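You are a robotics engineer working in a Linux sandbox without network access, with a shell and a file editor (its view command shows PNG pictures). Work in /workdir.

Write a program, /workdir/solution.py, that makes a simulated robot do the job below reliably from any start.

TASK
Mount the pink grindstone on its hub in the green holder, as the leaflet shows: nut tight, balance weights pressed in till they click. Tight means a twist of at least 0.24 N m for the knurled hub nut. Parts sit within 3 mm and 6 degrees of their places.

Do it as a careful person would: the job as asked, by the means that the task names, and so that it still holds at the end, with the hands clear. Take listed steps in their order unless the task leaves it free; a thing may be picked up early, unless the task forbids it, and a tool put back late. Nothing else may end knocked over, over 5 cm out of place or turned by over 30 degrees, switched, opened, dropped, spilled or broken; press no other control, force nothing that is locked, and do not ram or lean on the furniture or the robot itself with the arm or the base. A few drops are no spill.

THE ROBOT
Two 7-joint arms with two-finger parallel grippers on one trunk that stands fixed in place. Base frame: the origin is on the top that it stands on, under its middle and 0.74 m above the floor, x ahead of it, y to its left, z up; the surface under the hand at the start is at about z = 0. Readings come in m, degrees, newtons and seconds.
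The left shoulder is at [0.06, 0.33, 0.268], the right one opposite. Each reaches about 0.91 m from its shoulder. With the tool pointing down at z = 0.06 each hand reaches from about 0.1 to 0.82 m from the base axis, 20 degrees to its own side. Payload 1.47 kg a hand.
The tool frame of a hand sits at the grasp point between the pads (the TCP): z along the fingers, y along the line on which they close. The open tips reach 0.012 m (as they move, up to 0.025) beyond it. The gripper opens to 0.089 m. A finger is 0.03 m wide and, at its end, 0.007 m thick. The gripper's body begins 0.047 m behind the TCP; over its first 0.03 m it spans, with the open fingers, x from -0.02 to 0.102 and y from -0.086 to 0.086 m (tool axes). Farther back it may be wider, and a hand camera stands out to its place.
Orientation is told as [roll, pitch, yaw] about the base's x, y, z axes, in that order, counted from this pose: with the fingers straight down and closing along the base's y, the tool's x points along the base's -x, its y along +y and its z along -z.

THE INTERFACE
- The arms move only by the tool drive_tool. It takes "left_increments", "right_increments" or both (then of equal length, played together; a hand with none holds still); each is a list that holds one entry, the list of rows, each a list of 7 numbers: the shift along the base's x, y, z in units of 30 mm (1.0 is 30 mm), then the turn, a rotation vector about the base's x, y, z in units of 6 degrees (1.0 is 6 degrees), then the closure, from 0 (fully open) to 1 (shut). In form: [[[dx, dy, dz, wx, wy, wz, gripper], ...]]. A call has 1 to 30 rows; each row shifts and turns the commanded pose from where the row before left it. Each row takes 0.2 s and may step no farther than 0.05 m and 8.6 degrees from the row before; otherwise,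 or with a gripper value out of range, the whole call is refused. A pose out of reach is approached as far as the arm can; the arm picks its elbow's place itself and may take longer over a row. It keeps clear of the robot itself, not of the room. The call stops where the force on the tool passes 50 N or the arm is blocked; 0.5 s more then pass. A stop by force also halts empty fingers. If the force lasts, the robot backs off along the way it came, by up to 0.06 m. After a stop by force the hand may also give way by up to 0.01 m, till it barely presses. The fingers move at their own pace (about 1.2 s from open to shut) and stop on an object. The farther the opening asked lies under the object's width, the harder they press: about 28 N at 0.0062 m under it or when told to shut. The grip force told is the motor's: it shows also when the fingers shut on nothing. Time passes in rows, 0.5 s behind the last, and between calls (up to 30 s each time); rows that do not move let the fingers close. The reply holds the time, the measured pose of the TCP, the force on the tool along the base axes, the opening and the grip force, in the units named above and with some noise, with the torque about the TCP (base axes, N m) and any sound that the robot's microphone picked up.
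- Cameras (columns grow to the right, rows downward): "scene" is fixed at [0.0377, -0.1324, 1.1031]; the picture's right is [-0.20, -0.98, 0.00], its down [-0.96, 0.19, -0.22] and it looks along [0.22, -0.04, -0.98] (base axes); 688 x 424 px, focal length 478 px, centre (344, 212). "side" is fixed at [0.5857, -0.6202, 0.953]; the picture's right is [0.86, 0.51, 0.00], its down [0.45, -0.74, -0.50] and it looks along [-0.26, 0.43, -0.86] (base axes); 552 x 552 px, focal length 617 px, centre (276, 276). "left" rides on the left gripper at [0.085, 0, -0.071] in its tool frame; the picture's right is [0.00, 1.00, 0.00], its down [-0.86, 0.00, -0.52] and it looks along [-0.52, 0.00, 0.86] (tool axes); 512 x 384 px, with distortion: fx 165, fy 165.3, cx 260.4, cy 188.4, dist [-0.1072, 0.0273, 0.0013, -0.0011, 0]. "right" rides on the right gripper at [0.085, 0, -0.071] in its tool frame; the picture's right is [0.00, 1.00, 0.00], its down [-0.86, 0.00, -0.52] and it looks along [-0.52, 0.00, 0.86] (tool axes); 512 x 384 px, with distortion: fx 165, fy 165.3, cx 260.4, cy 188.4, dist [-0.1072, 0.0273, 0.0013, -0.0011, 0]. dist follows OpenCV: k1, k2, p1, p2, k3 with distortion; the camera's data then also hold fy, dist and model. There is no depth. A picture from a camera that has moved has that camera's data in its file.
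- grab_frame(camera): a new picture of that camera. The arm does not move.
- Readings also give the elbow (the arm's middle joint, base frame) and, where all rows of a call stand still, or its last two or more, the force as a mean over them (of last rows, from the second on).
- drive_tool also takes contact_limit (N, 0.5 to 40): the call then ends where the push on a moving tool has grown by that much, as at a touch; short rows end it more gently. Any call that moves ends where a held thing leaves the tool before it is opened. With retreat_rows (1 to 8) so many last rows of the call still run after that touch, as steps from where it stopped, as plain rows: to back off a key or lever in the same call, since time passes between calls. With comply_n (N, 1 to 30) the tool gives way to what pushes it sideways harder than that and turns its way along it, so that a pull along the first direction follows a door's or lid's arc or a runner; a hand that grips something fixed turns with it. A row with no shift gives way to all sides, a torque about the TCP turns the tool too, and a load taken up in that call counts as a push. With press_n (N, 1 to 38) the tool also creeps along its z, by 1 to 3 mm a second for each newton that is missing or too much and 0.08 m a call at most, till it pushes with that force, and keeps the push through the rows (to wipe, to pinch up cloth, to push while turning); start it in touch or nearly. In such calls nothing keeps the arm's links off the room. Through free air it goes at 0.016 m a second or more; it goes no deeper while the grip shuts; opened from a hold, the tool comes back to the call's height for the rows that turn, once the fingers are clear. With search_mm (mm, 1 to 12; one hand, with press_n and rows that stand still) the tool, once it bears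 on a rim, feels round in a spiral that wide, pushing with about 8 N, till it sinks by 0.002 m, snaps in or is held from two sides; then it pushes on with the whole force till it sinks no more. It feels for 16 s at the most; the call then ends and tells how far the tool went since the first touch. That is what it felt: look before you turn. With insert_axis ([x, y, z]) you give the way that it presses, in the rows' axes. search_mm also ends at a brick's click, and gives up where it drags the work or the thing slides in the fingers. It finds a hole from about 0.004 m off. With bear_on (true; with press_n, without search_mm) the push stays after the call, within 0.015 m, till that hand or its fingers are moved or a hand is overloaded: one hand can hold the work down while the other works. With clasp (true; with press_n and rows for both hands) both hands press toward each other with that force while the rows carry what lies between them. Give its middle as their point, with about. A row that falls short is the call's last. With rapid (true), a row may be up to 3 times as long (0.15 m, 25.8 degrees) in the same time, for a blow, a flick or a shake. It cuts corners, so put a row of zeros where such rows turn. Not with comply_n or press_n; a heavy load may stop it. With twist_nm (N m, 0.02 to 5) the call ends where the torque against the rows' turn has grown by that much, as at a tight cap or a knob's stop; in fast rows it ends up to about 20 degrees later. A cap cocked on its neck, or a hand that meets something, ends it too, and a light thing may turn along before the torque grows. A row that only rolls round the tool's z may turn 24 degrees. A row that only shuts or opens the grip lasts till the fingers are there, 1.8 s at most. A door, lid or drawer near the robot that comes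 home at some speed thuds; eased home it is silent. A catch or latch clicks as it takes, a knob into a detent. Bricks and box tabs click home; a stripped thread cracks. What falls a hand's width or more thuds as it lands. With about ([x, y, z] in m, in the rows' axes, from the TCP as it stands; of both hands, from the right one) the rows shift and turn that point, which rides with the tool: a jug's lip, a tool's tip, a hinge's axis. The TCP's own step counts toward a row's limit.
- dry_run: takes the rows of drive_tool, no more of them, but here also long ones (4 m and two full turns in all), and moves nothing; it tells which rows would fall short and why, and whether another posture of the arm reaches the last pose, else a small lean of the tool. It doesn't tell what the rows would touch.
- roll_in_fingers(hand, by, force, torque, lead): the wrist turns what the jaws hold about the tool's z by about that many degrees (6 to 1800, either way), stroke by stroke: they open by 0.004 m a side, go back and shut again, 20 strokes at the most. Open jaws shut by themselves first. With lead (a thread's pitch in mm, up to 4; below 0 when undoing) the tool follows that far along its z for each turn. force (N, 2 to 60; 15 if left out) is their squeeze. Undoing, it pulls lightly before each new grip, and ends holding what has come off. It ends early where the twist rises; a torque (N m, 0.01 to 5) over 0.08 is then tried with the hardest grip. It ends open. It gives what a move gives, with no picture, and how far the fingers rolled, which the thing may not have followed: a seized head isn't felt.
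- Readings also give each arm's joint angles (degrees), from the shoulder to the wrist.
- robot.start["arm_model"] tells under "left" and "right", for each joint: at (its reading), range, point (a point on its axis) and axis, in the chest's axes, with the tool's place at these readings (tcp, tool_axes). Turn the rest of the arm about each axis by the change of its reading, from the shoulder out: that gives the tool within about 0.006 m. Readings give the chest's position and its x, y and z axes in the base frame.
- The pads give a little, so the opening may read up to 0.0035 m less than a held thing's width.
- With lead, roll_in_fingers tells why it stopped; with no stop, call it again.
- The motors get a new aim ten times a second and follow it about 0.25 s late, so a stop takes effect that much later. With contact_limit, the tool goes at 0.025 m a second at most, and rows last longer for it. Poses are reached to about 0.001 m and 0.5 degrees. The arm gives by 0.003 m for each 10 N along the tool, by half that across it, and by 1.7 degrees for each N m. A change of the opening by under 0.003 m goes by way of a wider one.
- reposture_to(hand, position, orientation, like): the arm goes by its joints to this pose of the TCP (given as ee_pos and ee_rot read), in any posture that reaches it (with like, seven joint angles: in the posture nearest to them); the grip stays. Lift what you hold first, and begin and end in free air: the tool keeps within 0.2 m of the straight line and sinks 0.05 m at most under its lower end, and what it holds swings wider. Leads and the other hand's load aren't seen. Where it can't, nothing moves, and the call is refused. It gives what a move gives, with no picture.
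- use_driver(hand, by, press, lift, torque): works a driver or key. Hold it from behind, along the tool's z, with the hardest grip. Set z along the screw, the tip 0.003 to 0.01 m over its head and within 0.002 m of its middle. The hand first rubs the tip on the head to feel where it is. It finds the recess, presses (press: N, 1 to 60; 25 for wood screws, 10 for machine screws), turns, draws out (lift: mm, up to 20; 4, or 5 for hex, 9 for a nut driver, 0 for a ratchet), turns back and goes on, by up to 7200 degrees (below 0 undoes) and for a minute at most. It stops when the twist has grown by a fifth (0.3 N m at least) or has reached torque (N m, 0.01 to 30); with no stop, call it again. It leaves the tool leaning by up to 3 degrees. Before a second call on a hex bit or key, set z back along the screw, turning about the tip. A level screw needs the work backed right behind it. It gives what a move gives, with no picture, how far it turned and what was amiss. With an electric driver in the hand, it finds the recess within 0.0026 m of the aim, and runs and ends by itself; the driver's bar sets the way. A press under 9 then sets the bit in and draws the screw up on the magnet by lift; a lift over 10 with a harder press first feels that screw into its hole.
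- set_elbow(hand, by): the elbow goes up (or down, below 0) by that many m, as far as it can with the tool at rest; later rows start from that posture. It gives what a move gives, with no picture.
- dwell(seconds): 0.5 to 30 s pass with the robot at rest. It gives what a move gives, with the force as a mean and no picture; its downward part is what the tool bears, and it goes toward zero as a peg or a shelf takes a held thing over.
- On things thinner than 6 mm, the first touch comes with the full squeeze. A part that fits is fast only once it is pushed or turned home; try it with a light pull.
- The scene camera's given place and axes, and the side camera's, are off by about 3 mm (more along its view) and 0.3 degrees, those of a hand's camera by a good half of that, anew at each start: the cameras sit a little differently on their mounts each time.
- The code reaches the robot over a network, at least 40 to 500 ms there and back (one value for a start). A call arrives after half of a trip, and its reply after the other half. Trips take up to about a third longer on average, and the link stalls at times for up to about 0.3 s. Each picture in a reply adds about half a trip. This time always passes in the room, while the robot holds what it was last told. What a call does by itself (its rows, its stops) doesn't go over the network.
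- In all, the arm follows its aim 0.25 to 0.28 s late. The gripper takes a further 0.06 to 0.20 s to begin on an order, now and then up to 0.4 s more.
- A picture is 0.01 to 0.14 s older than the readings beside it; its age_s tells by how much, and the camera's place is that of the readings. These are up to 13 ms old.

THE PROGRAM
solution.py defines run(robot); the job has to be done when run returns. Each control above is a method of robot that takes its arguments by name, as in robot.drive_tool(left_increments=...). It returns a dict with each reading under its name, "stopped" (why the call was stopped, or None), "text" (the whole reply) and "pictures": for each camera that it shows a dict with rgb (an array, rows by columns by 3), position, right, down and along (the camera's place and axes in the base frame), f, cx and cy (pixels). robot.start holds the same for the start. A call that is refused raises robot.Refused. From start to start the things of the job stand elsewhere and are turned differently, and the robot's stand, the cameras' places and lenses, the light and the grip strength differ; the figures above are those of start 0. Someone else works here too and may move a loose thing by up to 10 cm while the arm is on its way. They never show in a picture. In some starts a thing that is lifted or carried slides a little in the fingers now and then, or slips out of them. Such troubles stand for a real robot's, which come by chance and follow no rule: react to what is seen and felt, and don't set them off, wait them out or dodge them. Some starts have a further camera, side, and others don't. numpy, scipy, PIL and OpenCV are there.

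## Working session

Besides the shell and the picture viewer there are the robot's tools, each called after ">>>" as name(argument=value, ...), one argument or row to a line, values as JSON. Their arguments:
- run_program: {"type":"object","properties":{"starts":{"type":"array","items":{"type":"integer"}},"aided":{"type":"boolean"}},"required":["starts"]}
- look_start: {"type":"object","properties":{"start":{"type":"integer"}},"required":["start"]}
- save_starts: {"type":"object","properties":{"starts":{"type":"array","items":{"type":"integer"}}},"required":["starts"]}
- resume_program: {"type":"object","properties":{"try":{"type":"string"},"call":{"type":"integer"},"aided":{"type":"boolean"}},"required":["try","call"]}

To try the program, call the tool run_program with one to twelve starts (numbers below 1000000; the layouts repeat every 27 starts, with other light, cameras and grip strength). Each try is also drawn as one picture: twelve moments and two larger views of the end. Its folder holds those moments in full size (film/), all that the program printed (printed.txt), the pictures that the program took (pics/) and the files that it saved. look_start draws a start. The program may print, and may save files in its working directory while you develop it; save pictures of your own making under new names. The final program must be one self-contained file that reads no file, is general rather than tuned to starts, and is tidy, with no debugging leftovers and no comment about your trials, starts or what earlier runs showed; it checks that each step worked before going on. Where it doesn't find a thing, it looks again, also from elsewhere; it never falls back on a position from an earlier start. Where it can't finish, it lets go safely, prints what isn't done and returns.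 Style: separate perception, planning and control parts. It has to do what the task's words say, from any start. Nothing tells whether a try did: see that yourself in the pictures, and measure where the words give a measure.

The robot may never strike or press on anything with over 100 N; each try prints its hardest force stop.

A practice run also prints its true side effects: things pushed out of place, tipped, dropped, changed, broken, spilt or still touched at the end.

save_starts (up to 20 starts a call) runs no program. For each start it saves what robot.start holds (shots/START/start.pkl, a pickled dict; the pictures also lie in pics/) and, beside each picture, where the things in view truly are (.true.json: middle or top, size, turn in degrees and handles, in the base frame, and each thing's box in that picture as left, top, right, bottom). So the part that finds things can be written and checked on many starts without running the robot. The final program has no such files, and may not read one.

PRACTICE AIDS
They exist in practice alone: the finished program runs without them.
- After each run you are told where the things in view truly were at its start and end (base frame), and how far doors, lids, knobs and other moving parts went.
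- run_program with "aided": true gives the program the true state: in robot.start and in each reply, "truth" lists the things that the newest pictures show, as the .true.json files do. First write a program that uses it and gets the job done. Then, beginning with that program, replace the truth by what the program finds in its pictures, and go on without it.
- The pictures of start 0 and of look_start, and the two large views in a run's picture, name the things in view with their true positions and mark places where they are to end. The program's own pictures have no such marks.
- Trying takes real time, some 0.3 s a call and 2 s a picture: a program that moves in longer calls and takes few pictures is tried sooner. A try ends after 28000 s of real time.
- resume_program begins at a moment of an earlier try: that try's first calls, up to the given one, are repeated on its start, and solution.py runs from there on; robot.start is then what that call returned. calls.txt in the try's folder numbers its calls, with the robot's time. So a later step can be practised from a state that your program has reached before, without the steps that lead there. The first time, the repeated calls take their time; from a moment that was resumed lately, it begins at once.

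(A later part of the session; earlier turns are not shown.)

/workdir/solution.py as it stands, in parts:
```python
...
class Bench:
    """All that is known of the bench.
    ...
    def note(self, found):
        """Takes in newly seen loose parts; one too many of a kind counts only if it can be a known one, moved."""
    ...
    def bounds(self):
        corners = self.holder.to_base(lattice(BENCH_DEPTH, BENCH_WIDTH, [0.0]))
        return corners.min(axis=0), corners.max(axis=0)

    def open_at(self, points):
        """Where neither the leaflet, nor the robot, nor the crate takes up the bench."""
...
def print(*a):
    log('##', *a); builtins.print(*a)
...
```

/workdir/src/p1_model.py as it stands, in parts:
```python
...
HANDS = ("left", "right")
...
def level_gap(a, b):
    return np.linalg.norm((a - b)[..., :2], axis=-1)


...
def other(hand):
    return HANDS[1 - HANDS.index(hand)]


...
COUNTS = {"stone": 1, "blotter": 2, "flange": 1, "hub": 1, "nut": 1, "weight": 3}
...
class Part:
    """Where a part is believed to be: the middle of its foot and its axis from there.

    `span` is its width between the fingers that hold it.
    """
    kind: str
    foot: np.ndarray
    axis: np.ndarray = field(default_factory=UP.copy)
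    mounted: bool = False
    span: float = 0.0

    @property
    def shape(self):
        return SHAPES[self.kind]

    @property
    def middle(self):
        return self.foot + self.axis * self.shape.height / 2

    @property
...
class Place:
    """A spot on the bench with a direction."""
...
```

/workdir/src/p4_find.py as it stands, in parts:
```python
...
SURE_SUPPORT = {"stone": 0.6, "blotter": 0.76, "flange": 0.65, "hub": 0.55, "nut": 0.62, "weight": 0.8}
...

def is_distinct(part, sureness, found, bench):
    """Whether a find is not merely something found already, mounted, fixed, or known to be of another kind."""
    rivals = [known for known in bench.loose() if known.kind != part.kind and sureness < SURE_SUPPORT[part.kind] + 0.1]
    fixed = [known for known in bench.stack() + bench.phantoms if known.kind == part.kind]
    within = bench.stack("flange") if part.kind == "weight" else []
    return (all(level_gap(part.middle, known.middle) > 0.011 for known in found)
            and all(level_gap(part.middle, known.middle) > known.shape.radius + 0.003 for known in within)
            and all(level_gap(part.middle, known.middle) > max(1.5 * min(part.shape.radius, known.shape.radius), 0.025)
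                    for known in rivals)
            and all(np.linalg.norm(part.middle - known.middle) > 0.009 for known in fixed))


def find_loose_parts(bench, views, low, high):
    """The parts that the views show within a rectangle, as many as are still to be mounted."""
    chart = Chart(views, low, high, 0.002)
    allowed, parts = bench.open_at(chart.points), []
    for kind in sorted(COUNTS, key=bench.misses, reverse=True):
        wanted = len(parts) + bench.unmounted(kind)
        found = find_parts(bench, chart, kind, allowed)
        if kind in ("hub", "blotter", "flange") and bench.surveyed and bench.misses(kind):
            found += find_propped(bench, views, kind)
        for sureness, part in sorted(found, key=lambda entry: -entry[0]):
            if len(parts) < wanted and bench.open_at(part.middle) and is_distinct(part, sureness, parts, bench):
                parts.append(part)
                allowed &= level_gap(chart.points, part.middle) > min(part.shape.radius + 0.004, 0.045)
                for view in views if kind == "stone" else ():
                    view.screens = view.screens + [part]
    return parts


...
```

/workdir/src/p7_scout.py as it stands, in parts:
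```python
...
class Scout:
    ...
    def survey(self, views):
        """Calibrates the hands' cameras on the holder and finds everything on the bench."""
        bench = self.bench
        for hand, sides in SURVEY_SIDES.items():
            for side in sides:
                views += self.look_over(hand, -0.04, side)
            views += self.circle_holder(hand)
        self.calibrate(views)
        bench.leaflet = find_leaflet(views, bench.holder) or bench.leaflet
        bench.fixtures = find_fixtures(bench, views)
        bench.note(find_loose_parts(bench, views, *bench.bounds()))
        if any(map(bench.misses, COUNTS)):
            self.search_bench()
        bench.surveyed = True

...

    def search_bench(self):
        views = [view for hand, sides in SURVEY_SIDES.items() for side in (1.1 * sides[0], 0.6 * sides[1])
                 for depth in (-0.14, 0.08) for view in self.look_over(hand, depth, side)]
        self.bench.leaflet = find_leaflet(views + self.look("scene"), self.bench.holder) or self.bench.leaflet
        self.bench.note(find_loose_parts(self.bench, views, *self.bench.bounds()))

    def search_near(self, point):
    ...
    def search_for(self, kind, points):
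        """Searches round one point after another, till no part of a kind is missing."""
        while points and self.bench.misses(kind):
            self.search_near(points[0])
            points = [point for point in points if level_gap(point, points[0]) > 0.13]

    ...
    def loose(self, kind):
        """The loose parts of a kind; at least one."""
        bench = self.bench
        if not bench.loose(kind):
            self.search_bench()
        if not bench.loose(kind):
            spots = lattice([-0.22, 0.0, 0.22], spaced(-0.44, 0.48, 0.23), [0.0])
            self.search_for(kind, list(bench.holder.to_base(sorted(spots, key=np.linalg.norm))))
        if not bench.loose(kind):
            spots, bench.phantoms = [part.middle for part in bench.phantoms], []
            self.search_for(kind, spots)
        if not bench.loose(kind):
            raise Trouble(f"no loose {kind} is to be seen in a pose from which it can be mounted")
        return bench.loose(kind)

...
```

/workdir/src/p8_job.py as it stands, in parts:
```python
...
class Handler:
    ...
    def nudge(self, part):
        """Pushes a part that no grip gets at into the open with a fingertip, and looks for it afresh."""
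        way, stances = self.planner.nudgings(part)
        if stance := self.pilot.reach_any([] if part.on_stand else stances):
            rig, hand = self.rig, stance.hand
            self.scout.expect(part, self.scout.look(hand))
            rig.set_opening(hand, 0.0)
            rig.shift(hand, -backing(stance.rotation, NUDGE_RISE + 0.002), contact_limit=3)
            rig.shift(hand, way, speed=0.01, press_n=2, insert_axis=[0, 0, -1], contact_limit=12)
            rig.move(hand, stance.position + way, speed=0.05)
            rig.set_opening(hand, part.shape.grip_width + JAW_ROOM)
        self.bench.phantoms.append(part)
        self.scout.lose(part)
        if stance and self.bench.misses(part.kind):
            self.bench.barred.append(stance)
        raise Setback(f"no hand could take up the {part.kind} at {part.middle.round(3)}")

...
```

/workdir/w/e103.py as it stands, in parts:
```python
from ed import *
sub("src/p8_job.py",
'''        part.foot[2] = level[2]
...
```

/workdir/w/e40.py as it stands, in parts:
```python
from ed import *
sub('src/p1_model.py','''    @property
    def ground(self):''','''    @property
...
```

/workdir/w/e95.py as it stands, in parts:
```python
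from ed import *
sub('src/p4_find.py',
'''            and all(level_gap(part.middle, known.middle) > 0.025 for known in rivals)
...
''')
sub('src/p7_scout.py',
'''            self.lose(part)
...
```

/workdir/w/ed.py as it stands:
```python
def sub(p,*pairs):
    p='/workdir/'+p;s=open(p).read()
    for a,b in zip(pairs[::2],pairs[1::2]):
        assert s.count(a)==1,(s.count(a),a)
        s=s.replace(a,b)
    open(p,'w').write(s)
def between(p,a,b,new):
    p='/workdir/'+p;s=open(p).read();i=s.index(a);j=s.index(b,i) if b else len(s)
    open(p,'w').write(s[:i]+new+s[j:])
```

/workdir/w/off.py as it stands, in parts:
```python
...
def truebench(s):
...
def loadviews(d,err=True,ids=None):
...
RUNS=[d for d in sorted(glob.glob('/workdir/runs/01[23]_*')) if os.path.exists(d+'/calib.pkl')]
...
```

```bash
cd /workdir/w && cat > e105.py <<'EOF'
from ed import *
sub("src/p1_model.py",
'''    `span` is its width between the fingers that hold it.
''','''    `span` is its width between the fingers that hold it. It is `doubtful` if the pictures showed it only faintly.
''',
'''    span: float = 0.0
''','''    span: float = 0.0
    doubtful: bool = False
''')
sub("src/p4_find.py",
'''def is_distinct(part, sureness, found, bench):''','''def is_distinct(part, found, bench):''',
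'''    rivals = [known for known in bench.loose() if known.kind != part.kind and sureness < SURE_SUPPORT[part.kind] + 0.1]
''','''    rivals = [known for known in bench.loose() if known.kind != part.kind and part.doubtful]
''',
'''            if len(parts) < wanted and bench.open_at(part.middle) and is_distinct(part, sureness, parts, bench):
''','''            part.doubtful = sureness < SURE_SUPPORT[kind] + 0.1
            if len(parts) < wanted and bench.open_at(part.middle) and is_distinct(part, parts, bench):
''')
sub("src/p7_scout.py",
'''        bench.note(find_loose_parts(bench, views, *bench.bounds()))
        if any(map(bench.misses, COUNTS)):
            self.search_bench()
''','''        bench.note([part for part in find_loose_parts(bench, views, *bench.bounds()) if not part.doubtful])
        if any(map(bench.misses, COUNTS)):
            self.search_bench(views)
''',
'''    def search_bench(self):
''','''    def search_bench(self, earlier_views=()):
''',
'''        self.bench.note(find_loose_parts(self.bench, views, *self.bench.bounds()))
''','''        self.bench.note(find_loose_parts(self.bench, [*earlier_views, *views], *self.bench.bounds()))
''',
'''        """The loose parts of a kind; at least one."""
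''','''        """The loose parts of a kind; at least one. A doubtful one is trusted once the whole bench shows no other."""
''',
'''            self.search_for(kind, spots)
        if not''','''            self.search_for(kind, spots)
            for part in bench.loose(kind):
                part.doubtful = False
        if not''')
sub("src/p8_job.py",
'''        """Pushes a part that no grip gets at into the open with a fingertip, and looks for it afresh."""
''','''        """Pushes a part that no grip gets at into the open with a fingertip, and looks for it afresh.

        A doubtful part may be something else, and is left alone.
        """
''',
'''[] if part.on_stand else stances''','''[] if part.on_stand or part.doubtful else stances''')
EOF
python3 e105.py; cd /workdir; w/build.sh; awk 'length>120' solution.py; cd w
cat > t106.py <<'EOF'
from off import *
_fp = find_parts
import off
def fp(bench, chart, kind, allowed):
    found = _fp(bench, chart, kind, allowed)
    if len(sys.argv) < 2: print('  ', kind, [(round(float(s), 2), p.middle.round(3).tolist(), round(float(p.axis[2]), 1)) for s, p in found])
    for s, p in found: p.s = s
    return found
off.find_parts = fp
if len(sys.argv) < 2:
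    V, E = loadviews('/workdir/runs/061_start319')
    b = Bench(Place(*E['holder']), Place(*E['leaflet']), E['posts']); b.fixtures = {k: Place(*p) for k, p in E['fixtures'].items()}
    first = [v for v in V if v.id < 16]
    t = time.time(); P = find_loose_parts(b, first, *b.bounds()); print(time.time() - t, [(p.kind, bool(p.doubtful)) for p in P])
    b.note([p for p in P if not p.doubtful])
    more = [v for v in V if v.id >= 19 and v.camera in HANDS]
    for v in more: v.screens = list(b.parts)
    t = time.time(); b.note(find_loose_parts(b, first + more, *b.bounds())); print(time.time() - t, [(p.kind, p.middle, bool(p.doubtful)) for p in b.parts])
else:
    for d in RUNS[::2]:
        s = int(d.split('start')[-1]); V, E = loadviews(d)
        b = truebench(s); T = b.parts; b.parts = []
        P = find_loose_parts(b, V[:16], *b.bounds())
        print(s, len(P), [(p.kind, round(float(p.s), 2), round(min(level_gap(p.middle, q.middle) for q in T if q.kind == p.kind), 3)) for p in P if p.doubtful or p.kind == 'hub'], flush=True)
EOF
export OMP_NUM_THREADS=1; (timeout 110 python3 t106.py all > t106.out 2>&1 &) ; python3 t106.py; sleep 45; cat t106.out
```

```text
2584 solution.py
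   stone [(0.96, [0.384, -0.358, 0.038], 1.0)]
   blotter [(1.12, [0.479, 0.085, 0.021], 1.0), (1.11, [0.486, -0.011, 0.021], 1.0)]
   flange [(0.9, [0.364, 0.005, 0.006], 1.0)]
   hub [(0.55, [0.507, -0.006, 0.021], -0.4)]
   nut [(0.8, [0.312, -0.29, 0.009], 1.0)]
   weight [(1.0, [0.142, -0.413, 0.012], 1.0), (1.05, [0.252, -0.098, 0.012], 1.0), (0.99, [0.152, -0.081, 0.012], 1.0)]
14.516647815704346 [('stone', False), ('blotter', False), ('blotter', False), ('flange', False), ('hub', True), ('nut', False), ('weight', False), ('weight', False), ('weight', False)]
   hub [(0.66, [0.118, 0.157, 0.034], 1.0), (0.5, [0.361, 0.006, 0.034], 1.0), (0.42, [0.515, -0.012, 0.021], -0.4), (0.43, [0.515, -0.08, 0.021], -0.4)]
   stone [(0.95, [0.384, -0.358, 0.038], 1.0)]
   blotter [(1.13, [0.479, 0.085, 0.021], 1.0), (1.12, [0.486, -0.011, 0.021], 1.0)]
   flange [(0.89, [0.364, 0.004, 0.006], 1.0)]
   nut [(0.8, [0.312, -0.29, 0.009], 1.0)]
   weight [(1.06, [0.143, -0.413, 0.012], 1.0), (1.03, [0.252, -0.098, 0.012], 1.0), (1.01, [0.152, -0.081, 0.012], 1.0)]
27.7780020236969 [('stone', array([ 0.384, -0.358,  0.038]), False), ('blotter', array([0.479, 0.085, 0.021]), False), ('blotter', array([ 0.486, -0.011,  0.021]), False), ('flange', array([0.364, 0.004, 0.006]), False), ('nut', array([ 0.312, -0.29 ,  0.009]), False), ('weight', array([ 0.143, -0.413,  0.011]), False), ('weight', array([ 0.252, -0.098,  0.011]), False), ('weight', array([ 0.152, -0.081,  0.011]), False), ('hub', array([0.118, 0.157, 0.035]), False)]
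Traceback (most recent call last):
  File "/workdir/w/t106.py", line 22, in <module>
    b = truebench(s); T = b.parts; b.parts = []
  File "/workdir/w/off.py", line 20, in truebench
    l=LAY[s];lf=[t for t in l['T'] if t['name']=='leaflet'][0]
      ~~~^^^
KeyError: 27
```

```bash
cd /workdir/w; sed -i 's/truebench(s)/truebench(s % 27)/; s/RUNS\[::2\]/RUNS[int(sys.argv[1])::2]/' t106.py; export OMP_NUM_THREADS=1; timeout 75 python3 t106.py 0 > t106.out 2>&1 & timeout 75 python3 t106.py 1 > t106b.out 2>&1; wait; cat t106.out t106b.out
```

```text
27 9 [('hub', 0.8, np.float64(0.001))]
31 9 [('hub', 0.77, np.float64(0.0))]
35 9 [('hub', 0.76, np.float64(0.0))]
49 8 []
36 9 [('hub', 0.71, np.float64(0.0)), ('nut', 0.7, np.float64(0.001))]
43 9 [('hub', 0.6, np.float64(0.001)), ('weight', 0.89, np.float64(0.0))]
28 9 [('hub', 0.76, np.float64(0.001))]
33 9 [('hub', 0.66, np.float64(0.0))]
46 9 [('hub', 0.79, np.float64(0.001))]
51 9 [('hub', 0.61, np.float64(0.001))]
39 9 [('hub', 0.64, np.float64(0.001))]
```

View /workdir/runs/060_start316/film.png

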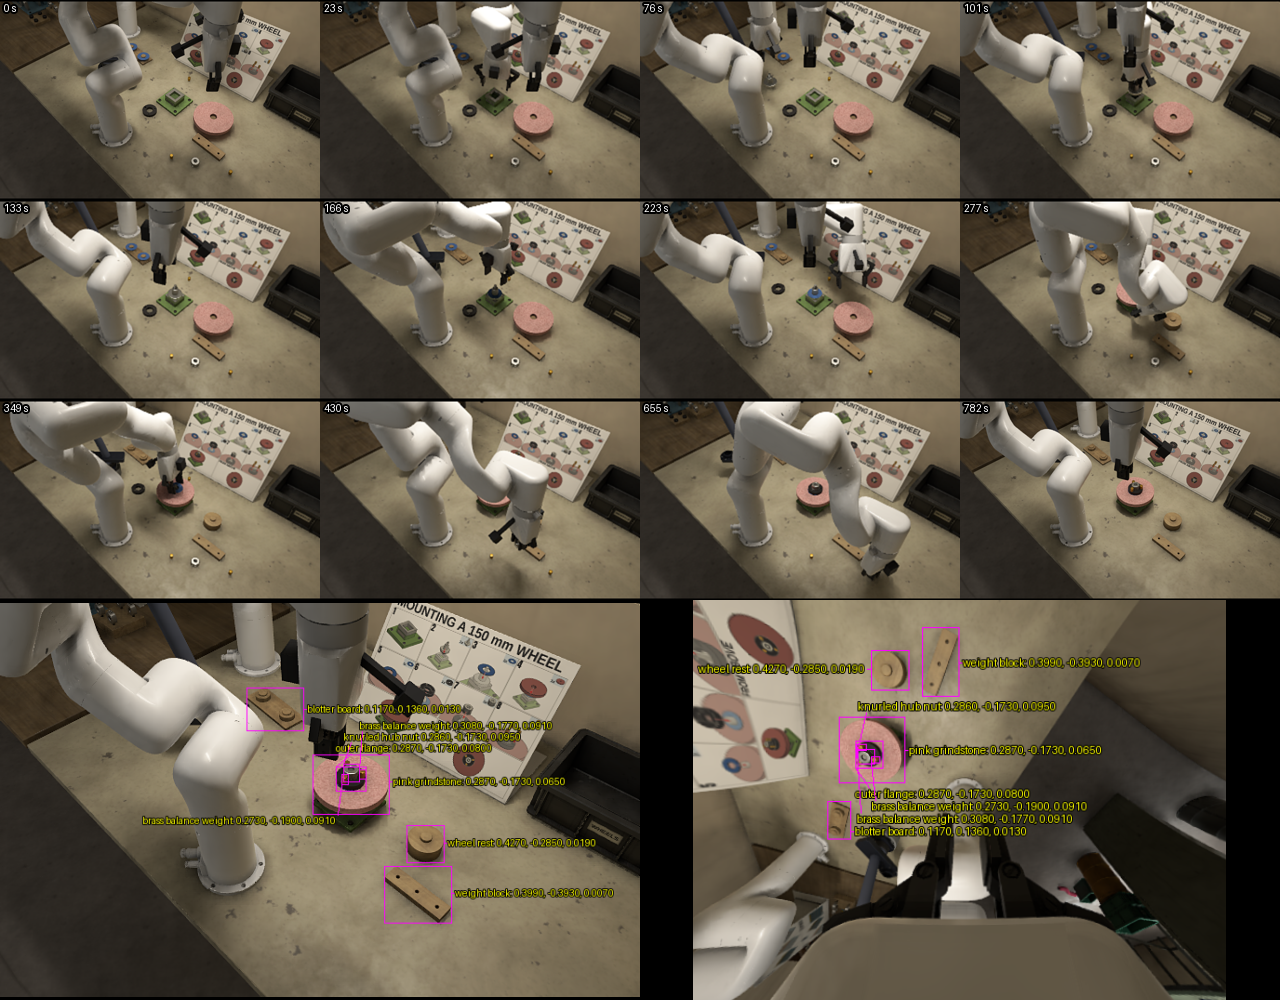

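>>> run_program(
  starts=[319,346,324,325,328,331,332,335,340,343,347,350],
)

```text
start 319: the program ran to its end; ended at 848 s after 401 calls; force stops 0; side effects: none; picture: runs/062_start319/film.png
truly, at the start (base frame, m): wheel hub middle [0.118, 0.157, 0.035], turned 64.0 degrees; blue card blotter middle [0.479, 0.085, 0.021], turned -86.0 degrees; pink grindstone middle [0.384, -0.358, 0.038], turned -87.0 degrees; blue card blotter middle [0.486, -0.011, 0.021], turned -86.0 degrees; outer flange middle [0.364, 0.004, 0.006], turned 108.0 degrees; knurled hub nut middle [0.312, -0.29, 0.01], turned -116.0 degrees; brass balance weight middle [0.151, -0.081, 0.012], turned 78.0 degrees; brass balance weight middle [0.143, -0.413, 0.012], turned -55.0 degrees; brass balance weight middle [0.252, -0.098, 0.012], turned 126.0 degrees; wheel rest middle [0.384, -0.358, 0.019], turned -87.0 degrees; blotter board middle [0.483, 0.037, 0.013], turned -86.0 degrees; weight block middle [0.255, -0.41, 0.007], turned -90.0 degrees; black crate middle [0.67, -0.585, 0.052], turned -87.0 degrees; leaflet middle [0.634, -0.148, 0.133], turned -89.0 degrees
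truly, at the end (base frame, m): wheel hub middle [0.33, -0.175, 0.066], turned -2.0 degrees; blue card blotter middle [0.33, -0.175, 0.073], turned -133.0 degrees; pink grindstone middle [0.33, -0.175, 0.065], turned -73.0 degrees; blue card blotter middle [0.33, -0.175, 0.056], turned -89.0 degrees; outer flange middle [0.33, -0.175, 0.08], turned 120.0 degrees; knurled hub nut middle [0.33, -0.175, 0.095], turned -77.0 degrees; brass balance weight middle [0.349, -0.164, 0.091], turned 95.0 degrees; brass balance weight middle [0.331, -0.197, 0.091], turned -98.0 degrees; brass balance weight middle [0.311, -0.164, 0.091], turned 128.0 degrees; blotter board middle [0.483, 0.037, 0.013], turned -86.0 degrees
Done: hub into the holder.
Done: first blotter on.
Done: stone on.
Done: second blotter on.
Done: outer flange on.
Done: nut on the stud.
Done: nut tight.
Done: first weight in.
Done: second weight in.
Done: third weight in.

start 346: the program ran to its end; ended at 822 s after 409 calls; force stops 0; side effects: none; picture: runs/062_start346/film.png
truly, at the start (base frame, m): wheel hub middle [0.118, 0.157, 0.035], turned 64.0 degrees; blue card blotter middle [0.479, 0.085, 0.021], turned -86.0 degrees; pink grindstone middle [0.384, -0.358, 0.038], turned -87.0 degrees; blue card blotter middle [0.486, -0.011, 0.021], turned -86.0 degrees; outer flange middle [0.364, 0.004, 0.006], turned 108.0 degrees; knurled hub nut middle [0.312, -0.29, 0.01], turned -116.0 degrees; brass balance weight middle [0.151, -0.081, 0.012], turned 78.0 degrees; brass balance weight middle [0.143, -0.413, 0.012], turned -55.0 degrees; brass balance weight middle [0.252, -0.098, 0.012], turned 126.0 degrees; blotter board middle [0.483, 0.037, 0.013], turned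 -86.0 degrees; wheel rest middle [0.384, -0.358, 0.019], turned -87.0 degrees; leaflet middle [0.634, -0.148, 0.133], turned -89.0 degrees; weight block middle [0.255, -0.41, 0.007], turned -90.0 degrees; black crate middle [0.67, -0.585, 0.052], turned -87.0 degrees
truly, at the end (base frame, m): wheel hub middle [0.33, -0.175, 0.066], turned 1.0 degrees; blue card blotter middle [0.33, -0.175, 0.073], turned -101.0 degrees; pink grindstone middle [0.33, -0.175, 0.065], turned -70.0 degrees; blue card blotter middle [0.33, -0.176, 0.056], turned -85.0 degrees; outer flange middle [0.33, -0.175, 0.08], turned 124.0 degrees; knurled hub nut middle [0.33, -0.175, 0.095], turned -75.0 degrees; brass balance weight middle [0.348, -0.163, 0.091], turned 98.0 degrees; brass balance weight middle [0.331, -0.197, 0.091], turned -95.0 degrees; brass balance weight middle [0.31, -0.166, 0.091], turned 130.0 degrees; blotter board middle [0.483, 0.037, 0.013], turned -86.0 degrees
Done: hub into the holder.
Done: first blotter on.
Done: stone on.
Done: second blotter on.
Done: outer flange on.
Done: nut on the stud.
Done: nut tight.
Done: first weight in.
Done: second weight in.
Done: third weight in.

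start 324: the program ran to its end; ended at 904 s after 480 calls; force stops 0; side effects: none; picture: runs/062_start324/film.png
truly, at the start (base frame, m): wheel hub middle [0.425, -0.079, 0.035], turned 134.0 degrees; blue card blotter middle [0.428, 0.16, 0.021], turned -83.0 degrees; pink grindstone middle [0.395, -0.31, 0.038], turned -81.0 degrees; blue card blotter middle [0.441, 0.065, 0.021], turned -83.0 degrees; outer flange middle [0.225, -0.016, 0.006], turned 105.0 degrees; knurled hub nut middle [0.301, -0.582, 0.01], turned 59.0 degrees; brass balance weight middle [0.17, -0.195, 0.012], turned 155.0 degrees; brass balance weight middle [0.141, -0.408, 0.012], turned 80.0 degrees; brass balance weight middle [0.392, -0.19, 0.012], turned -22.0 degrees; leaflet middle [0.64, -0.178, 0.133], turned -87.0 degrees; blotter board middle [0.434, 0.112, 0.013], turned -83.0 degrees; wheel rest middle [0.395, -0.31, 0.019], turned -81.0 degrees; weight block middle [0.255, -0.41, 0.007], turned -90.0 degrees; black crate middle [0.67, -0.585, 0.052], turned -87.0 degrees
truly, at the end (base frame, m): wheel hub middle [0.33, -0.175, 0.066], turned 91.0 degrees; blue card blotter middle [0.33, -0.175, 0.073], turned -78.0 degrees; pink grindstone middle [0.33, -0.175, 0.065], turned -56.0 degrees; blue card blotter middle [0.33, -0.176, 0.056], turned -84.0 degrees; outer flange middle [0.329, -0.176, 0.08], turned 75.0 degrees; knurled hub nut middle [0.33, -0.175, 0.095], turned 113.0 degrees; brass balance weight middle [0.314, -0.191, 0.091], turned -82.0 degrees; brass balance weight middle [0.351, -0.181, 0.091], turned 113.0 degrees; brass balance weight middle [0.324, -0.155, 0.091], turned 9.0 degrees; weight block middle [0.255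, -0.41, 0.007], turned -90.0 degrees; wheel rest middle [0.395, -0.31, 0.019], turned -82.0 degrees; blotter board middle [0.434, 0.112, 0.013], turned -83.0 degrees
Done: hub into the holder.
Done: first blotter on.
Done: stone on.
Done: second blotter on.
Done: outer flange on.
Done: nut on the stud.
Done: nut tight.
Done: first weight in.
Done: second weight in.
Done: third weight in.

start 325: the program ran to its end; ended at 812 s after 369 calls; force stops 0; side effects: none; picture: runs/062_start325/film.png
truly, at the start (base frame, m): wheel hub middle [0.203, 0.4, 0.035], turned -172.0 degrees; blue card blotter middle [0.176, 0.211, 0.021], turned -112.0 degrees; pink grindstone middle [0.233, -0.278, 0.038], turned -113.0 degrees; blue card blotter middle [0.14, 0.122, 0.021], turned -112.0 degrees; outer flange middle [0.304, 0.023, 0.006], turned 25.0 degrees; knurled hub nut middle [0.337, -0.124, 0.01], turned 72.0 degrees; brass balance weight middle [0.139, -0.068, 0.012], turned -166.0 degrees; brass balance weight middle [0.217, 0.049, 0.012], turned 154.0 degrees; brass balance weight middle [0.405, -0.086, 0.012], turned 151.0 degrees; leaflet middle [0.539, -0.077, 0.133], turned -86.0 degrees; wheel rest middle [0.233, -0.278, 0.019], turned -113.0 degrees; weight block middle [0.155, -0.31, 0.007], turned -90.0 degrees; black crate middle [0.57, -0.485, 0.052], turned -87.0 degrees; blotter board middle [0.158, 0.167, 0.013], turned -112.0 degrees
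truly, at the end (base frame, m): wheel hub middle [0.23, -0.075, 0.066], turned 91.0 degrees; blue card blotter middle [0.23, -0.075, 0.073], turned -173.0 degrees; pink grindstone middle [0.23, -0.075, 0.065], turned -106.0 degrees; blue card blotter middle [0.23, -0.075, 0.056], turned -125.0 degrees; outer flange middle [0.229, -0.075, 0.08], turned 26.0 degrees; knurled hub nut middle [0.23, -0.075, 0.095], turned 0.0 degrees; brass balance weight middle [0.239, -0.095, 0.091], turned -53.0 degrees; brass balance weight middle [0.242, -0.057, 0.091], turned 118.0 degrees; brass balance weight middle [0.208, -0.073, 0.091], turned 143.0 degrees; blotter board middle [0.158, 0.167, 0.013], turned -112.0 degrees; wheel rest middle [0.233, -0.278, 0.019], turned -113.0 degrees; weight block middle [0.155, -0.31, 0.007], turned -90.0 degrees; black crate middle [0.57, -0.485, 0.052], turned -87.0 degrees; leaflet middle [0.539, -0.077, 0.133], turned -86.0 degrees
Done: hub into the holder.
Done: first blotter on.
Done: stone on.
Done: second blotter on.
Done: outer flange on.
Done: nut on the stud.
Done: nut tight.
Done: first weight in.
Done: second weight in.
Done: third weight in.

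start 328: the program ran to its end; ended at 823 s after 387 calls; force stops 0; side effects: none; picture: runs/062_start328/film.png
truly, at the start (base frame, m): wheel hub middle [0.247, 0.367, 0.035], turned 60.0 degrees; blue card blotter middle [0.408, 0.318, 0.021], turned -87.0 degrees; pink grindstone middle [0.335, -0.221, 0.038], turned -74.0 degrees; blue card blotter middle [0.413, 0.222, 0.021], turned -87.0 degrees; outer flange middle [0.183, 0.08, 0.006], turned 33.0 degrees; knurled hub nut middle [0.315, 0.043, 0.01], turned -157.0 degrees; brass balance weight middle [0.2, -0.411, 0.012], turned 138.0 degrees; brass balance weight middle [0.405, -0.37, 0.012], turned 67.0 degrees; brass balance weight middle [0.105, -0.225, 0.012], turned -14.0 degrees; leaflet middle [0.631, -0.075, 0.133], turned -98.0 degrees; wheel rest middle [0.335, -0.221, 0.019], turned -74.0 degrees; weight block middle [0.255, -0.31, 0.007], turned -90.0 degrees; blotter board middle [0.41, 0.27, 0.013], turned -87.0 degrees; black crate middle [0.67, -0.485, 0.052], turned -87.0 degrees
truly, at the end (base frame, m): wheel hub middle [0.33, -0.075, 0.066], turned -2.0 degrees; blue card blotter middle [0.33, -0.075, 0.073], turned 166.0 degrees; pink grindstone middle [0.33, -0.075, 0.065], turned -75.0 degrees; blue card blotter middle [0.33, -0.075, 0.056], turned -44.0 degrees; outer flange middle [0.33, -0.075, 0.08], turned -15.0 degrees; knurled hub nut middle [0.33, -0.075, 0.095], turned 172.0 degrees; brass balance weight middle [0.351, -0.069, 0.091], turned -176.0 degrees; brass balance weight middle [0.315, -0.06, 0.091], turned 173.0 degrees; brass balance weight middle [0.325, -0.096, 0.091], turned -133.0 degrees; weight block middle [0.255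, -0.31, 0.007], turned -90.0 degrees; blotter board middle [0.41, 0.27, 0.013], turned -87.0 degrees; wheel rest middle [0.335, -0.221, 0.019], turned -74.0 degrees
Done: hub into the holder.
Done: first blotter on.
Done: stone on.
Done: second blotter on.
Done: outer flange on.
Done: nut on the stud.
Done: nut tight.
Done: first weight in.
Done: second weight in.
Done: third weight in.

start 331: the program ran to its end; ended at 726 s after 395 calls; force stops 0; side effects: none; picture: runs/062_start331/film.png
truly, at the start (base frame, m): wheel hub middle [0.441, 0.088, 0.035], turned 70.0 degrees; blue card blotter middle [0.477, 0.292, 0.021], turned -125.0 degrees; pink grindstone middle [0.399, -0.308, 0.038], turned -86.0 degrees; blue card blotter middle [0.422, 0.213, 0.021], turned -125.0 degrees; outer flange middle [0.183, 0.081, 0.006], turned 56.0 degrees; knurled hub nut middle [0.461, -0.075, 0.01], turned -66.0 degrees; brass balance weight middle [0.416, -0.028, 0.012], turned 163.0 degrees; brass balance weight middle [0.346, -0.205, 0.012], turned 1.0 degrees; brass balance weight middle [0.425, -0.139, 0.012], turned -45.0 degrees; wheel rest middle [0.399, -0.308, 0.019], turned -86.0 degrees; blotter board middle [0.45, 0.252, 0.013], turned -125.0 degrees; weight block middle [0.255, -0.31, 0.007], turned -90.0 degrees; leaflet middle [0.647, -0.057, 0.133], turned -90.0 degrees; black crate middle [0.67, -0.485, 0.052], turned -87.0 degrees
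truly, at the end (base frame, m): wheel hub middle [0.33, -0.075, 0.066], turned 89.0 degrees; blue card blotter middle [0.33, -0.075, 0.073], turned -127.0 degrees; pink grindstone middle [0.33, -0.075, 0.065], turned -84.0 degrees; blue card blotter middle [0.33, -0.075, 0.056], turned -97.0 degrees; outer flange middle [0.329, -0.075, 0.08], turned 10.0 degrees; knurled hub nut middle [0.33, -0.075, 0.095], turned -85.0 degrees; brass balance weight middle [0.309, -0.068, 0.091], turned -66.0 degrees; brass balance weight middle [0.333, -0.096, 0.091], turned 12.0 degrees; brass balance weight middle [0.346, -0.061, 0.091], turned 26.0 degrees; weight block middle [0.255, -0.31, 0.007], turned -90.0 degrees; blotter board middle [0.45, 0.252, 0.013], turned -125.0 degrees; wheel rest middle [0.399, -0.307, 0.019], turned -86.0 degrees
Done: hub into the holder.
Done: first blotter on.
Done: stone on.
Done: second blotter on.
Done: outer flange on.
Done: nut on the stud.
Done: nut tight.
Done: first weight in.
Done: second weight in.
Done: third weight in.

start 332: the program ran to its end; ended at 834 s after 396 calls; force stops 0; side effects: none; picture: runs/062_start332/film.png
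truly, at the start (base frame, m): wheel hub middle [0.359, 0.399, 0.035], turned 25.0 degrees; blue card blotter middle [0.262, 0.235, 0.021], turned -108.0 degrees; pink grindstone middle [0.323, -0.284, 0.038], turned -88.0 degrees; blue card blotter middle [0.233, 0.144, 0.021], turned -108.0 degrees; outer flange middle [0.169, 0.038, 0.006], turned 19.0 degrees; knurled hub nut middle [0.182, -0.184, 0.01], turned -146.0 degrees; brass balance weight middle [0.178, -0.117, 0.012], turned 119.0 degrees; brass balance weight middle [0.339, -0.174, 0.012], turned 121.0 degrees; brass balance weight middle [0.43, -0.298, 0.012], turned 166.0 degrees; wheel rest middle [0.323, -0.284, 0.019], turned -88.0 degrees; weight block middle [0.255, -0.31, 0.007], turned -90.0 degrees; blotter board middle [0.248, 0.19, 0.013], turned -108.0 degrees; leaflet middle [0.644, -0.066, 0.133], turned -98.0 degrees; black crate middle [0.67, -0.485, 0.052], turned -87.0 degrees
truly, at the end (base frame, m): wheel hub middle [0.33, -0.075, 0.066], turned -92.0 degrees; blue card blotter middle [0.331, -0.075, 0.056], turned -141.0 degrees; pink grindstone middle [0.33, -0.075, 0.065], turned -92.0 degrees; blue card blotter middle [0.33, -0.075, 0.073], turned -138.0 degrees; outer flange middle [0.33, -0.075, 0.08], turned -28.0 degrees; knurled hub nut middle [0.33, -0.075, 0.095], turned -134.0 degrees; brass balance weight middle [0.351, -0.074, 0.091], turned 105.0 degrees; brass balance weight middle [0.319, -0.094, 0.091], turned 92.0 degrees; brass balance weight middle [0.318, -0.056, 0.091], turned -118.0 degrees; blotter board middle [0.248, 0.19, 0.013], turned -108.0 degrees; weight block middle [0.255, -0.31, 0.007], turned -90.0 degrees; wheel rest middle [0.323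, -0.284, 0.019], turned -89.0 degrees
Done: hub into the holder.
Done: first blotter on.
Done: stone on.
Done: second blotter on.
Done: outer flange on.
Done: nut on the stud.
Done: nut tight.
Done: first weight in.
Done: second weight in.
Done: third weight in.

start 335: the program ran to its end; ended at 828 s after 407 calls; force stops 0; side effects: none; picture: runs/062_start335/film.png
truly, at the start (base frame, m): wheel hub middle [0.285, 0.159, 0.035], turned -95.0 degrees; blue card blotter middle [0.225, 0.03, 0.021], turned -25.0 degrees; pink grindstone middle [0.565, -0.278, 0.038], turned -47.0 degrees; blue card blotter middle [0.312, -0.01, 0.021], turned -25.0 degrees; outer flange middle [0.236, -0.213, 0.006], turned 66.0 degrees; knurled hub nut middle [0.589, -0.396, 0.01], turned -125.0 degrees; brass balance weight middle [0.194, -0.158, 0.012], turned 142.0 degrees; brass balance weight middle [0.457, -0.556, 0.012], turned -136.0 degrees; brass balance weight middle [0.316, -0.391, 0.012], turned 146.0 degrees; leaflet middle [0.581, 0.042, 0.133], turned -39.0 degrees; weight block middle [0.47, -0.393, 0.007], turned -45.0 degrees; blotter board middle [0.269, 0.01, 0.013], turned -25.0 degrees; wheel rest middle [0.565, -0.278, 0.019], turned -47.0 degrees
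truly, at the end (base frame, m): wheel hub middle [0.357, -0.173, 0.066], turned -137.0 degrees; blue card blotter middle [0.357, -0.173, 0.073], turned -42.0 degrees; pink grindstone middle [0.357, -0.173, 0.065], turned -52.0 degrees; blue card blotter middle [0.357, -0.173, 0.056], turned -12.0 degrees; outer flange middle [0.357, -0.174, 0.08], turned 95.0 degrees; knurled hub nut middle [0.357, -0.173, 0.095], turned -66.0 degrees; brass balance weight middle [0.379, -0.172, 0.091], turned 148.0 degrees; brass balance weight middle [0.345, -0.156, 0.091], turned -26.0 degrees; brass balance weight middle [0.348, -0.193, 0.091], turned 46.0 degrees; blotter board middle [0.269, 0.01, 0.013], turned -25.0 degrees; weight block middle [0.47, -0.393, 0.007], turned -45.0 degrees; leaflet middle [0.581, 0.042, 0.133], turned -39.0 degrees; wheel rest middle [0.565, -0.278, 0.019], turned -46.0 degrees
Done: hub into the holder.
Done: first blotter on.
Done: stone on.
Done: second blotter on.
Done: outer flange on.
Done: nut on the stud.
Done: nut tight.
Done: first weight in.
Done: second weight in.
Done: third weight in.

start 340: the program ran to its end; ended at 990 s after 511 calls; force stops 0; side effects: none; picture: runs/062_start340/film.png
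truly, at the start (base frame, m): wheel hub middle [0.306, 0.339, 0.035], turned 113.0 degrees; blue card blotter middle [0.245, 0.134, 0.021], turned -100.0 degrees; pink grindstone middle [0.345, -0.351, 0.038], turned -81.0 degrees; blue card blotter middle [0.229, 0.04, 0.021], turned -100.0 degrees; outer flange middle [0.361, 0.039, 0.006], turned -52.0 degrees; knurled hub nut middle [0.222, -0.241, 0.01], turned 68.0 degrees; brass balance weight middle [0.134, -0.491, 0.012], turned -173.0 degrees; brass balance weight middle [0.207, -0.03, 0.012], turned -173.0 degrees; brass balance weight middle [0.364, -0.119, 0.006], turned 90.0 degrees; leaflet middle [0.531, -0.016, 0.133], turned -95.0 degrees; blotter board middle [0.237, 0.087, 0.013], turned -100.0 degrees; wheel rest middle [0.345, -0.351, 0.019], turned -81.0 degrees; black crate middle [0.62, -0.535, 0.052], turned -87.0 degrees; weight block middle [0.205, -0.36, 0.007], turned -90.0 degrees
truly, at the end (base frame, m): wheel hub middle [0.28, -0.125, 0.066], turned 89.0 degrees; blue card blotter middle [0.28, -0.125, 0.056], turned -115.0 degrees; pink grindstone middle [0.28, -0.125, 0.065], turned -82.0 degrees; blue card blotter middle [0.279, -0.125, 0.073], turned -133.0 degrees; outer flange middle [0.28, -0.125, 0.08], turned -69.0 degrees; knurled hub nut middle [0.28, -0.125, 0.095], turned 83.0 degrees; brass balance weight middle [0.297, -0.138, 0.091], turned -154.0 degrees; brass balance weight middle [0.26, -0.133, 0.091], turned 167.0 degrees; brass balance weight middle [0.283, -0.103, 0.091], turned 46.0 degrees; weight block middle [0.205, -0.36, 0.007], turned -90.0 degrees; wheel rest middle [0.344, -0.351, 0.019], turned -81.0 degrees
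Done: hub into the holder.
Done: first blotter on.
Done: stone on.
Done: second blotter on.
Done: outer flange on.
Done: nut on the stud.
Done: nut tight.
Done: first weight in.
Setback: the weight is no longer where it was seen.
Done: second weight in.
Setback: the weight first had to be moved to where there is more room.
Setback: the weight first had to be moved to where there is more room.
Done: third weight in.

start 343: the program ran to its end; ended at 796 s after 408 calls; force stops 0; side effects: none; picture: runs/062_start343/film.png
truly, at the start (base frame, m): wheel hub middle [0.098, -0.074, 0.035], turned -75.0 degrees; blue card blotter middle [0.086, 0.173, 0.021], turned -50.0 degrees; pink grindstone middle [0.427, -0.285, 0.038], turned -48.0 degrees; blue card blotter middle [0.148, 0.1, 0.021], turned -50.0 degrees; outer flange middle [0.184, -0.223, 0.006], turned 112.0 degrees; knurled hub nut middle [0.346, -0.455, 0.01], turned 119.0 degrees; brass balance weight middle [0.265, -0.436, 0.012], turned -9.0 degrees; brass balance weight middle [0.355, -0.049, 0.012], turned -83.0 degrees; brass balance weight middle [0.459, -0.497, 0.012], turned -94.0 degrees; leaflet middle [0.515, 0.034, 0.133], turned -42.0 degrees; wheel rest middle [0.427, -0.285, 0.019], turned -48.0 degrees; weight block middle [0.399, -0.393, 0.007], turned -45.0 degrees; black crate middle [0.817, -0.223, 0.052], turned -42.0 degrees; blotter board middle [0.117, 0.136, 0.013], turned -50.0 degrees
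truly, at the end (base frame, m): wheel hub middle [0.287, -0.173, 0.066], turned -46.0 degrees; blue card blotter middle [0.287, -0.173, 0.073], turned -35.0 degrees; pink grindstone middle [0.287, -0.173, 0.065], turned -64.0 degrees; blue card blotter middle [0.287, -0.173, 0.056], turned -95.0 degrees; outer flange middle [0.286, -0.174, 0.08], turned 104.0 degrees; knurled hub nut middle [0.287, -0.173, 0.095], turned 117.0 degrees; brass balance weight middle [0.271, -0.158, 0.091], turned 142.0 degrees; brass balance weight middle [0.307, -0.169, 0.091], turned -100.0 degrees; brass balance weight middle [0.28, -0.195, 0.091], turned -140.0 degrees; weight block middle [0.399, -0.393, 0.007], turned -45.0 degrees; blotter board middle [0.117, 0.136, 0.013], turned -50.0 degrees; wheel rest middle [0.427, -0.286, 0.019], turned -48.0 degrees; leaflet middle [0.515, 0.034, 0.133], turned -42.0 degrees
Done: hub into the holder.
Done: first blotter on.
Done: stone on.
Done: second blotter on.
Done: outer flange on.
Done: nut on the stud.
Done: nut tight.
Done: first weight in.
Done: second weight in.
Done: third weight in.

start 347: the program ran to its end; ended at 745 s after 377 calls; force stops 0; side effects: none; picture: runs/062_start347/film.png
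truly, at the start (base frame, m): wheel hub middle [0.296, -0.028, 0.035], turned -37.0 degrees; blue card blotter middle [0.178, 0.111, 0.021], turned -24.0 degrees; pink grindstone middle [0.536, -0.341, 0.038], turned -39.0 degrees; blue card blotter middle [0.266, 0.072, 0.021], turned -24.0 degrees; outer flange middle [0.148, -0.048, 0.006], turned 59.0 degrees; knurled hub nut middle [0.403, -0.3, 0.01], turned 158.0 degrees; brass balance weight middle [0.286, -0.345, 0.012], turned -125.0 degrees; brass balance weight middle [0.375, -0.036, 0.012], turned -19.0 degrees; brass balance weight middle [0.62, -0.453, 0.012], turned -16.0 degrees; leaflet middle [0.569, 0.061, 0.133], turned -49.0 degrees; weight block middle [0.47, -0.392, 0.007], turned -45.0 degrees; wheel rest middle [0.536, -0.341, 0.019], turned -39.0 degrees; blotter board middle [0.222, 0.091, 0.013], turned -24.0 degrees
truly, at the end (base frame, m): wheel hub middle [0.357, -0.173, 0.066], turned -134.0 degrees; blue card blotter middle [0.357, -0.173, 0.056], turned -54.0 degrees; pink grindstone middle [0.357, -0.173, 0.065], turned -65.0 degrees; blue card blotter middle [0.357, -0.173, 0.073], turned -38.0 degrees; outer flange middle [0.357, -0.173, 0.08], turned 44.0 degrees; knurled hub nut middle [0.357, -0.173, 0.095], turned 155.0 degrees; brass balance weight middle [0.335, -0.179, 0.091], turned -6.0 degrees; brass balance weight middle [0.372, -0.189, 0.091], turned -156.0 degrees; brass balance weight middle [0.363, -0.152, 0.091], turned 27.0 degrees; blotter board middle [0.222, 0.091, 0.013], turned -24.0 degrees; weight block middle [0.47, -0.392, 0.007], turned -45.0 degrees
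Done: hub into the holder.
Done: first blotter on.
Done: stone on.
Done: second blotter on.
Done: outer flange on.
Done: nut on the stud.
Done: nut tight.
Done: first weight in.
Done: second weight in.
Done: third weight in.

start 350: the program ran to its end; ended at 750 s after 387 calls; force stops 0; side effects: none; picture: runs/062_start350/film.png
truly, at the start (base frame, m): wheel hub middle [0.193, -0.258, 0.035], turned -50.0 degrees; blue card blotter middle [0.222, 0.099, 0.021], turned -74.0 degrees; pink grindstone middle [0.494, -0.25, 0.038], turned -32.0 degrees; blue card blotter middle [0.248, 0.007, 0.021], turned -74.0 degrees; outer flange middle [0.108, 0.011, 0.006], turned 42.0 degrees; knurled hub nut middle [0.369, -0.311, 0.01], turned -4.0 degrees; brass balance weight middle [0.409, -0.474, 0.006], turned -31.0 degrees; brass balance weight middle [0.26, -0.19, 0.012], turned -117.0 degrees; brass balance weight middle [0.429, -0.366, 0.012], turned 48.0 degrees; leaflet middle [0.533, 0.089, 0.133], turned -36.0 degrees; wheel rest middle [0.494, -0.25, 0.019], turned -32.0 degrees; weight block middle [0.424, -0.439, 0.007], turned -33.0 degrees; blotter board middle [0.235, 0.053, 0.013], turned -74.0 degrees
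truly, at the end (base frame, m): wheel hub middle [0.357, -0.173, 0.066], turned -46.0 degrees; blue card blotter middle [0.357, -0.173, 0.056], turned -135.0 degrees; pink grindstone middle [0.357, -0.173, 0.065], turned -35.0 degrees; blue card blotter middle [0.357, -0.173, 0.073], turned -106.0 degrees; outer flange middle [0.357, -0.173, 0.08], turned 44.0 degrees; knurled hub nut middle [0.357, -0.173, 0.095], turned 25.0 degrees; brass balance weight middle [0.363, -0.152, 0.091], turned 65.0 degrees; brass balance weight middle [0.372, -0.188, 0.091], turned 7.0 degrees; brass balance weight middle [0.336, -0.178, 0.091], turned -175.0 degrees; blotter board middle [0.235, 0.053, 0.013], turned -74.0 degrees; leaflet middle [0.533, 0.089, 0.133], turned -36.0 degrees; weight block middle [0.424, -0.439, 0.007], turned -33.0 degrees
Done: hub into the holder.
Done: first blotter on.
Done: stone on.
Done: second blotter on.
Done: outer flange on.
Done: nut on the stud.
Done: nut tight.
Done: first weight in.
Done: second weight in.
Done: third weight in.
```

```bash
cd /workdir; cp solution.py w/solution_062.py; cp -r src w/src_bak_062; cmp solution.py runs/062_start350/solution.py && echo same
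```

```text
same
```

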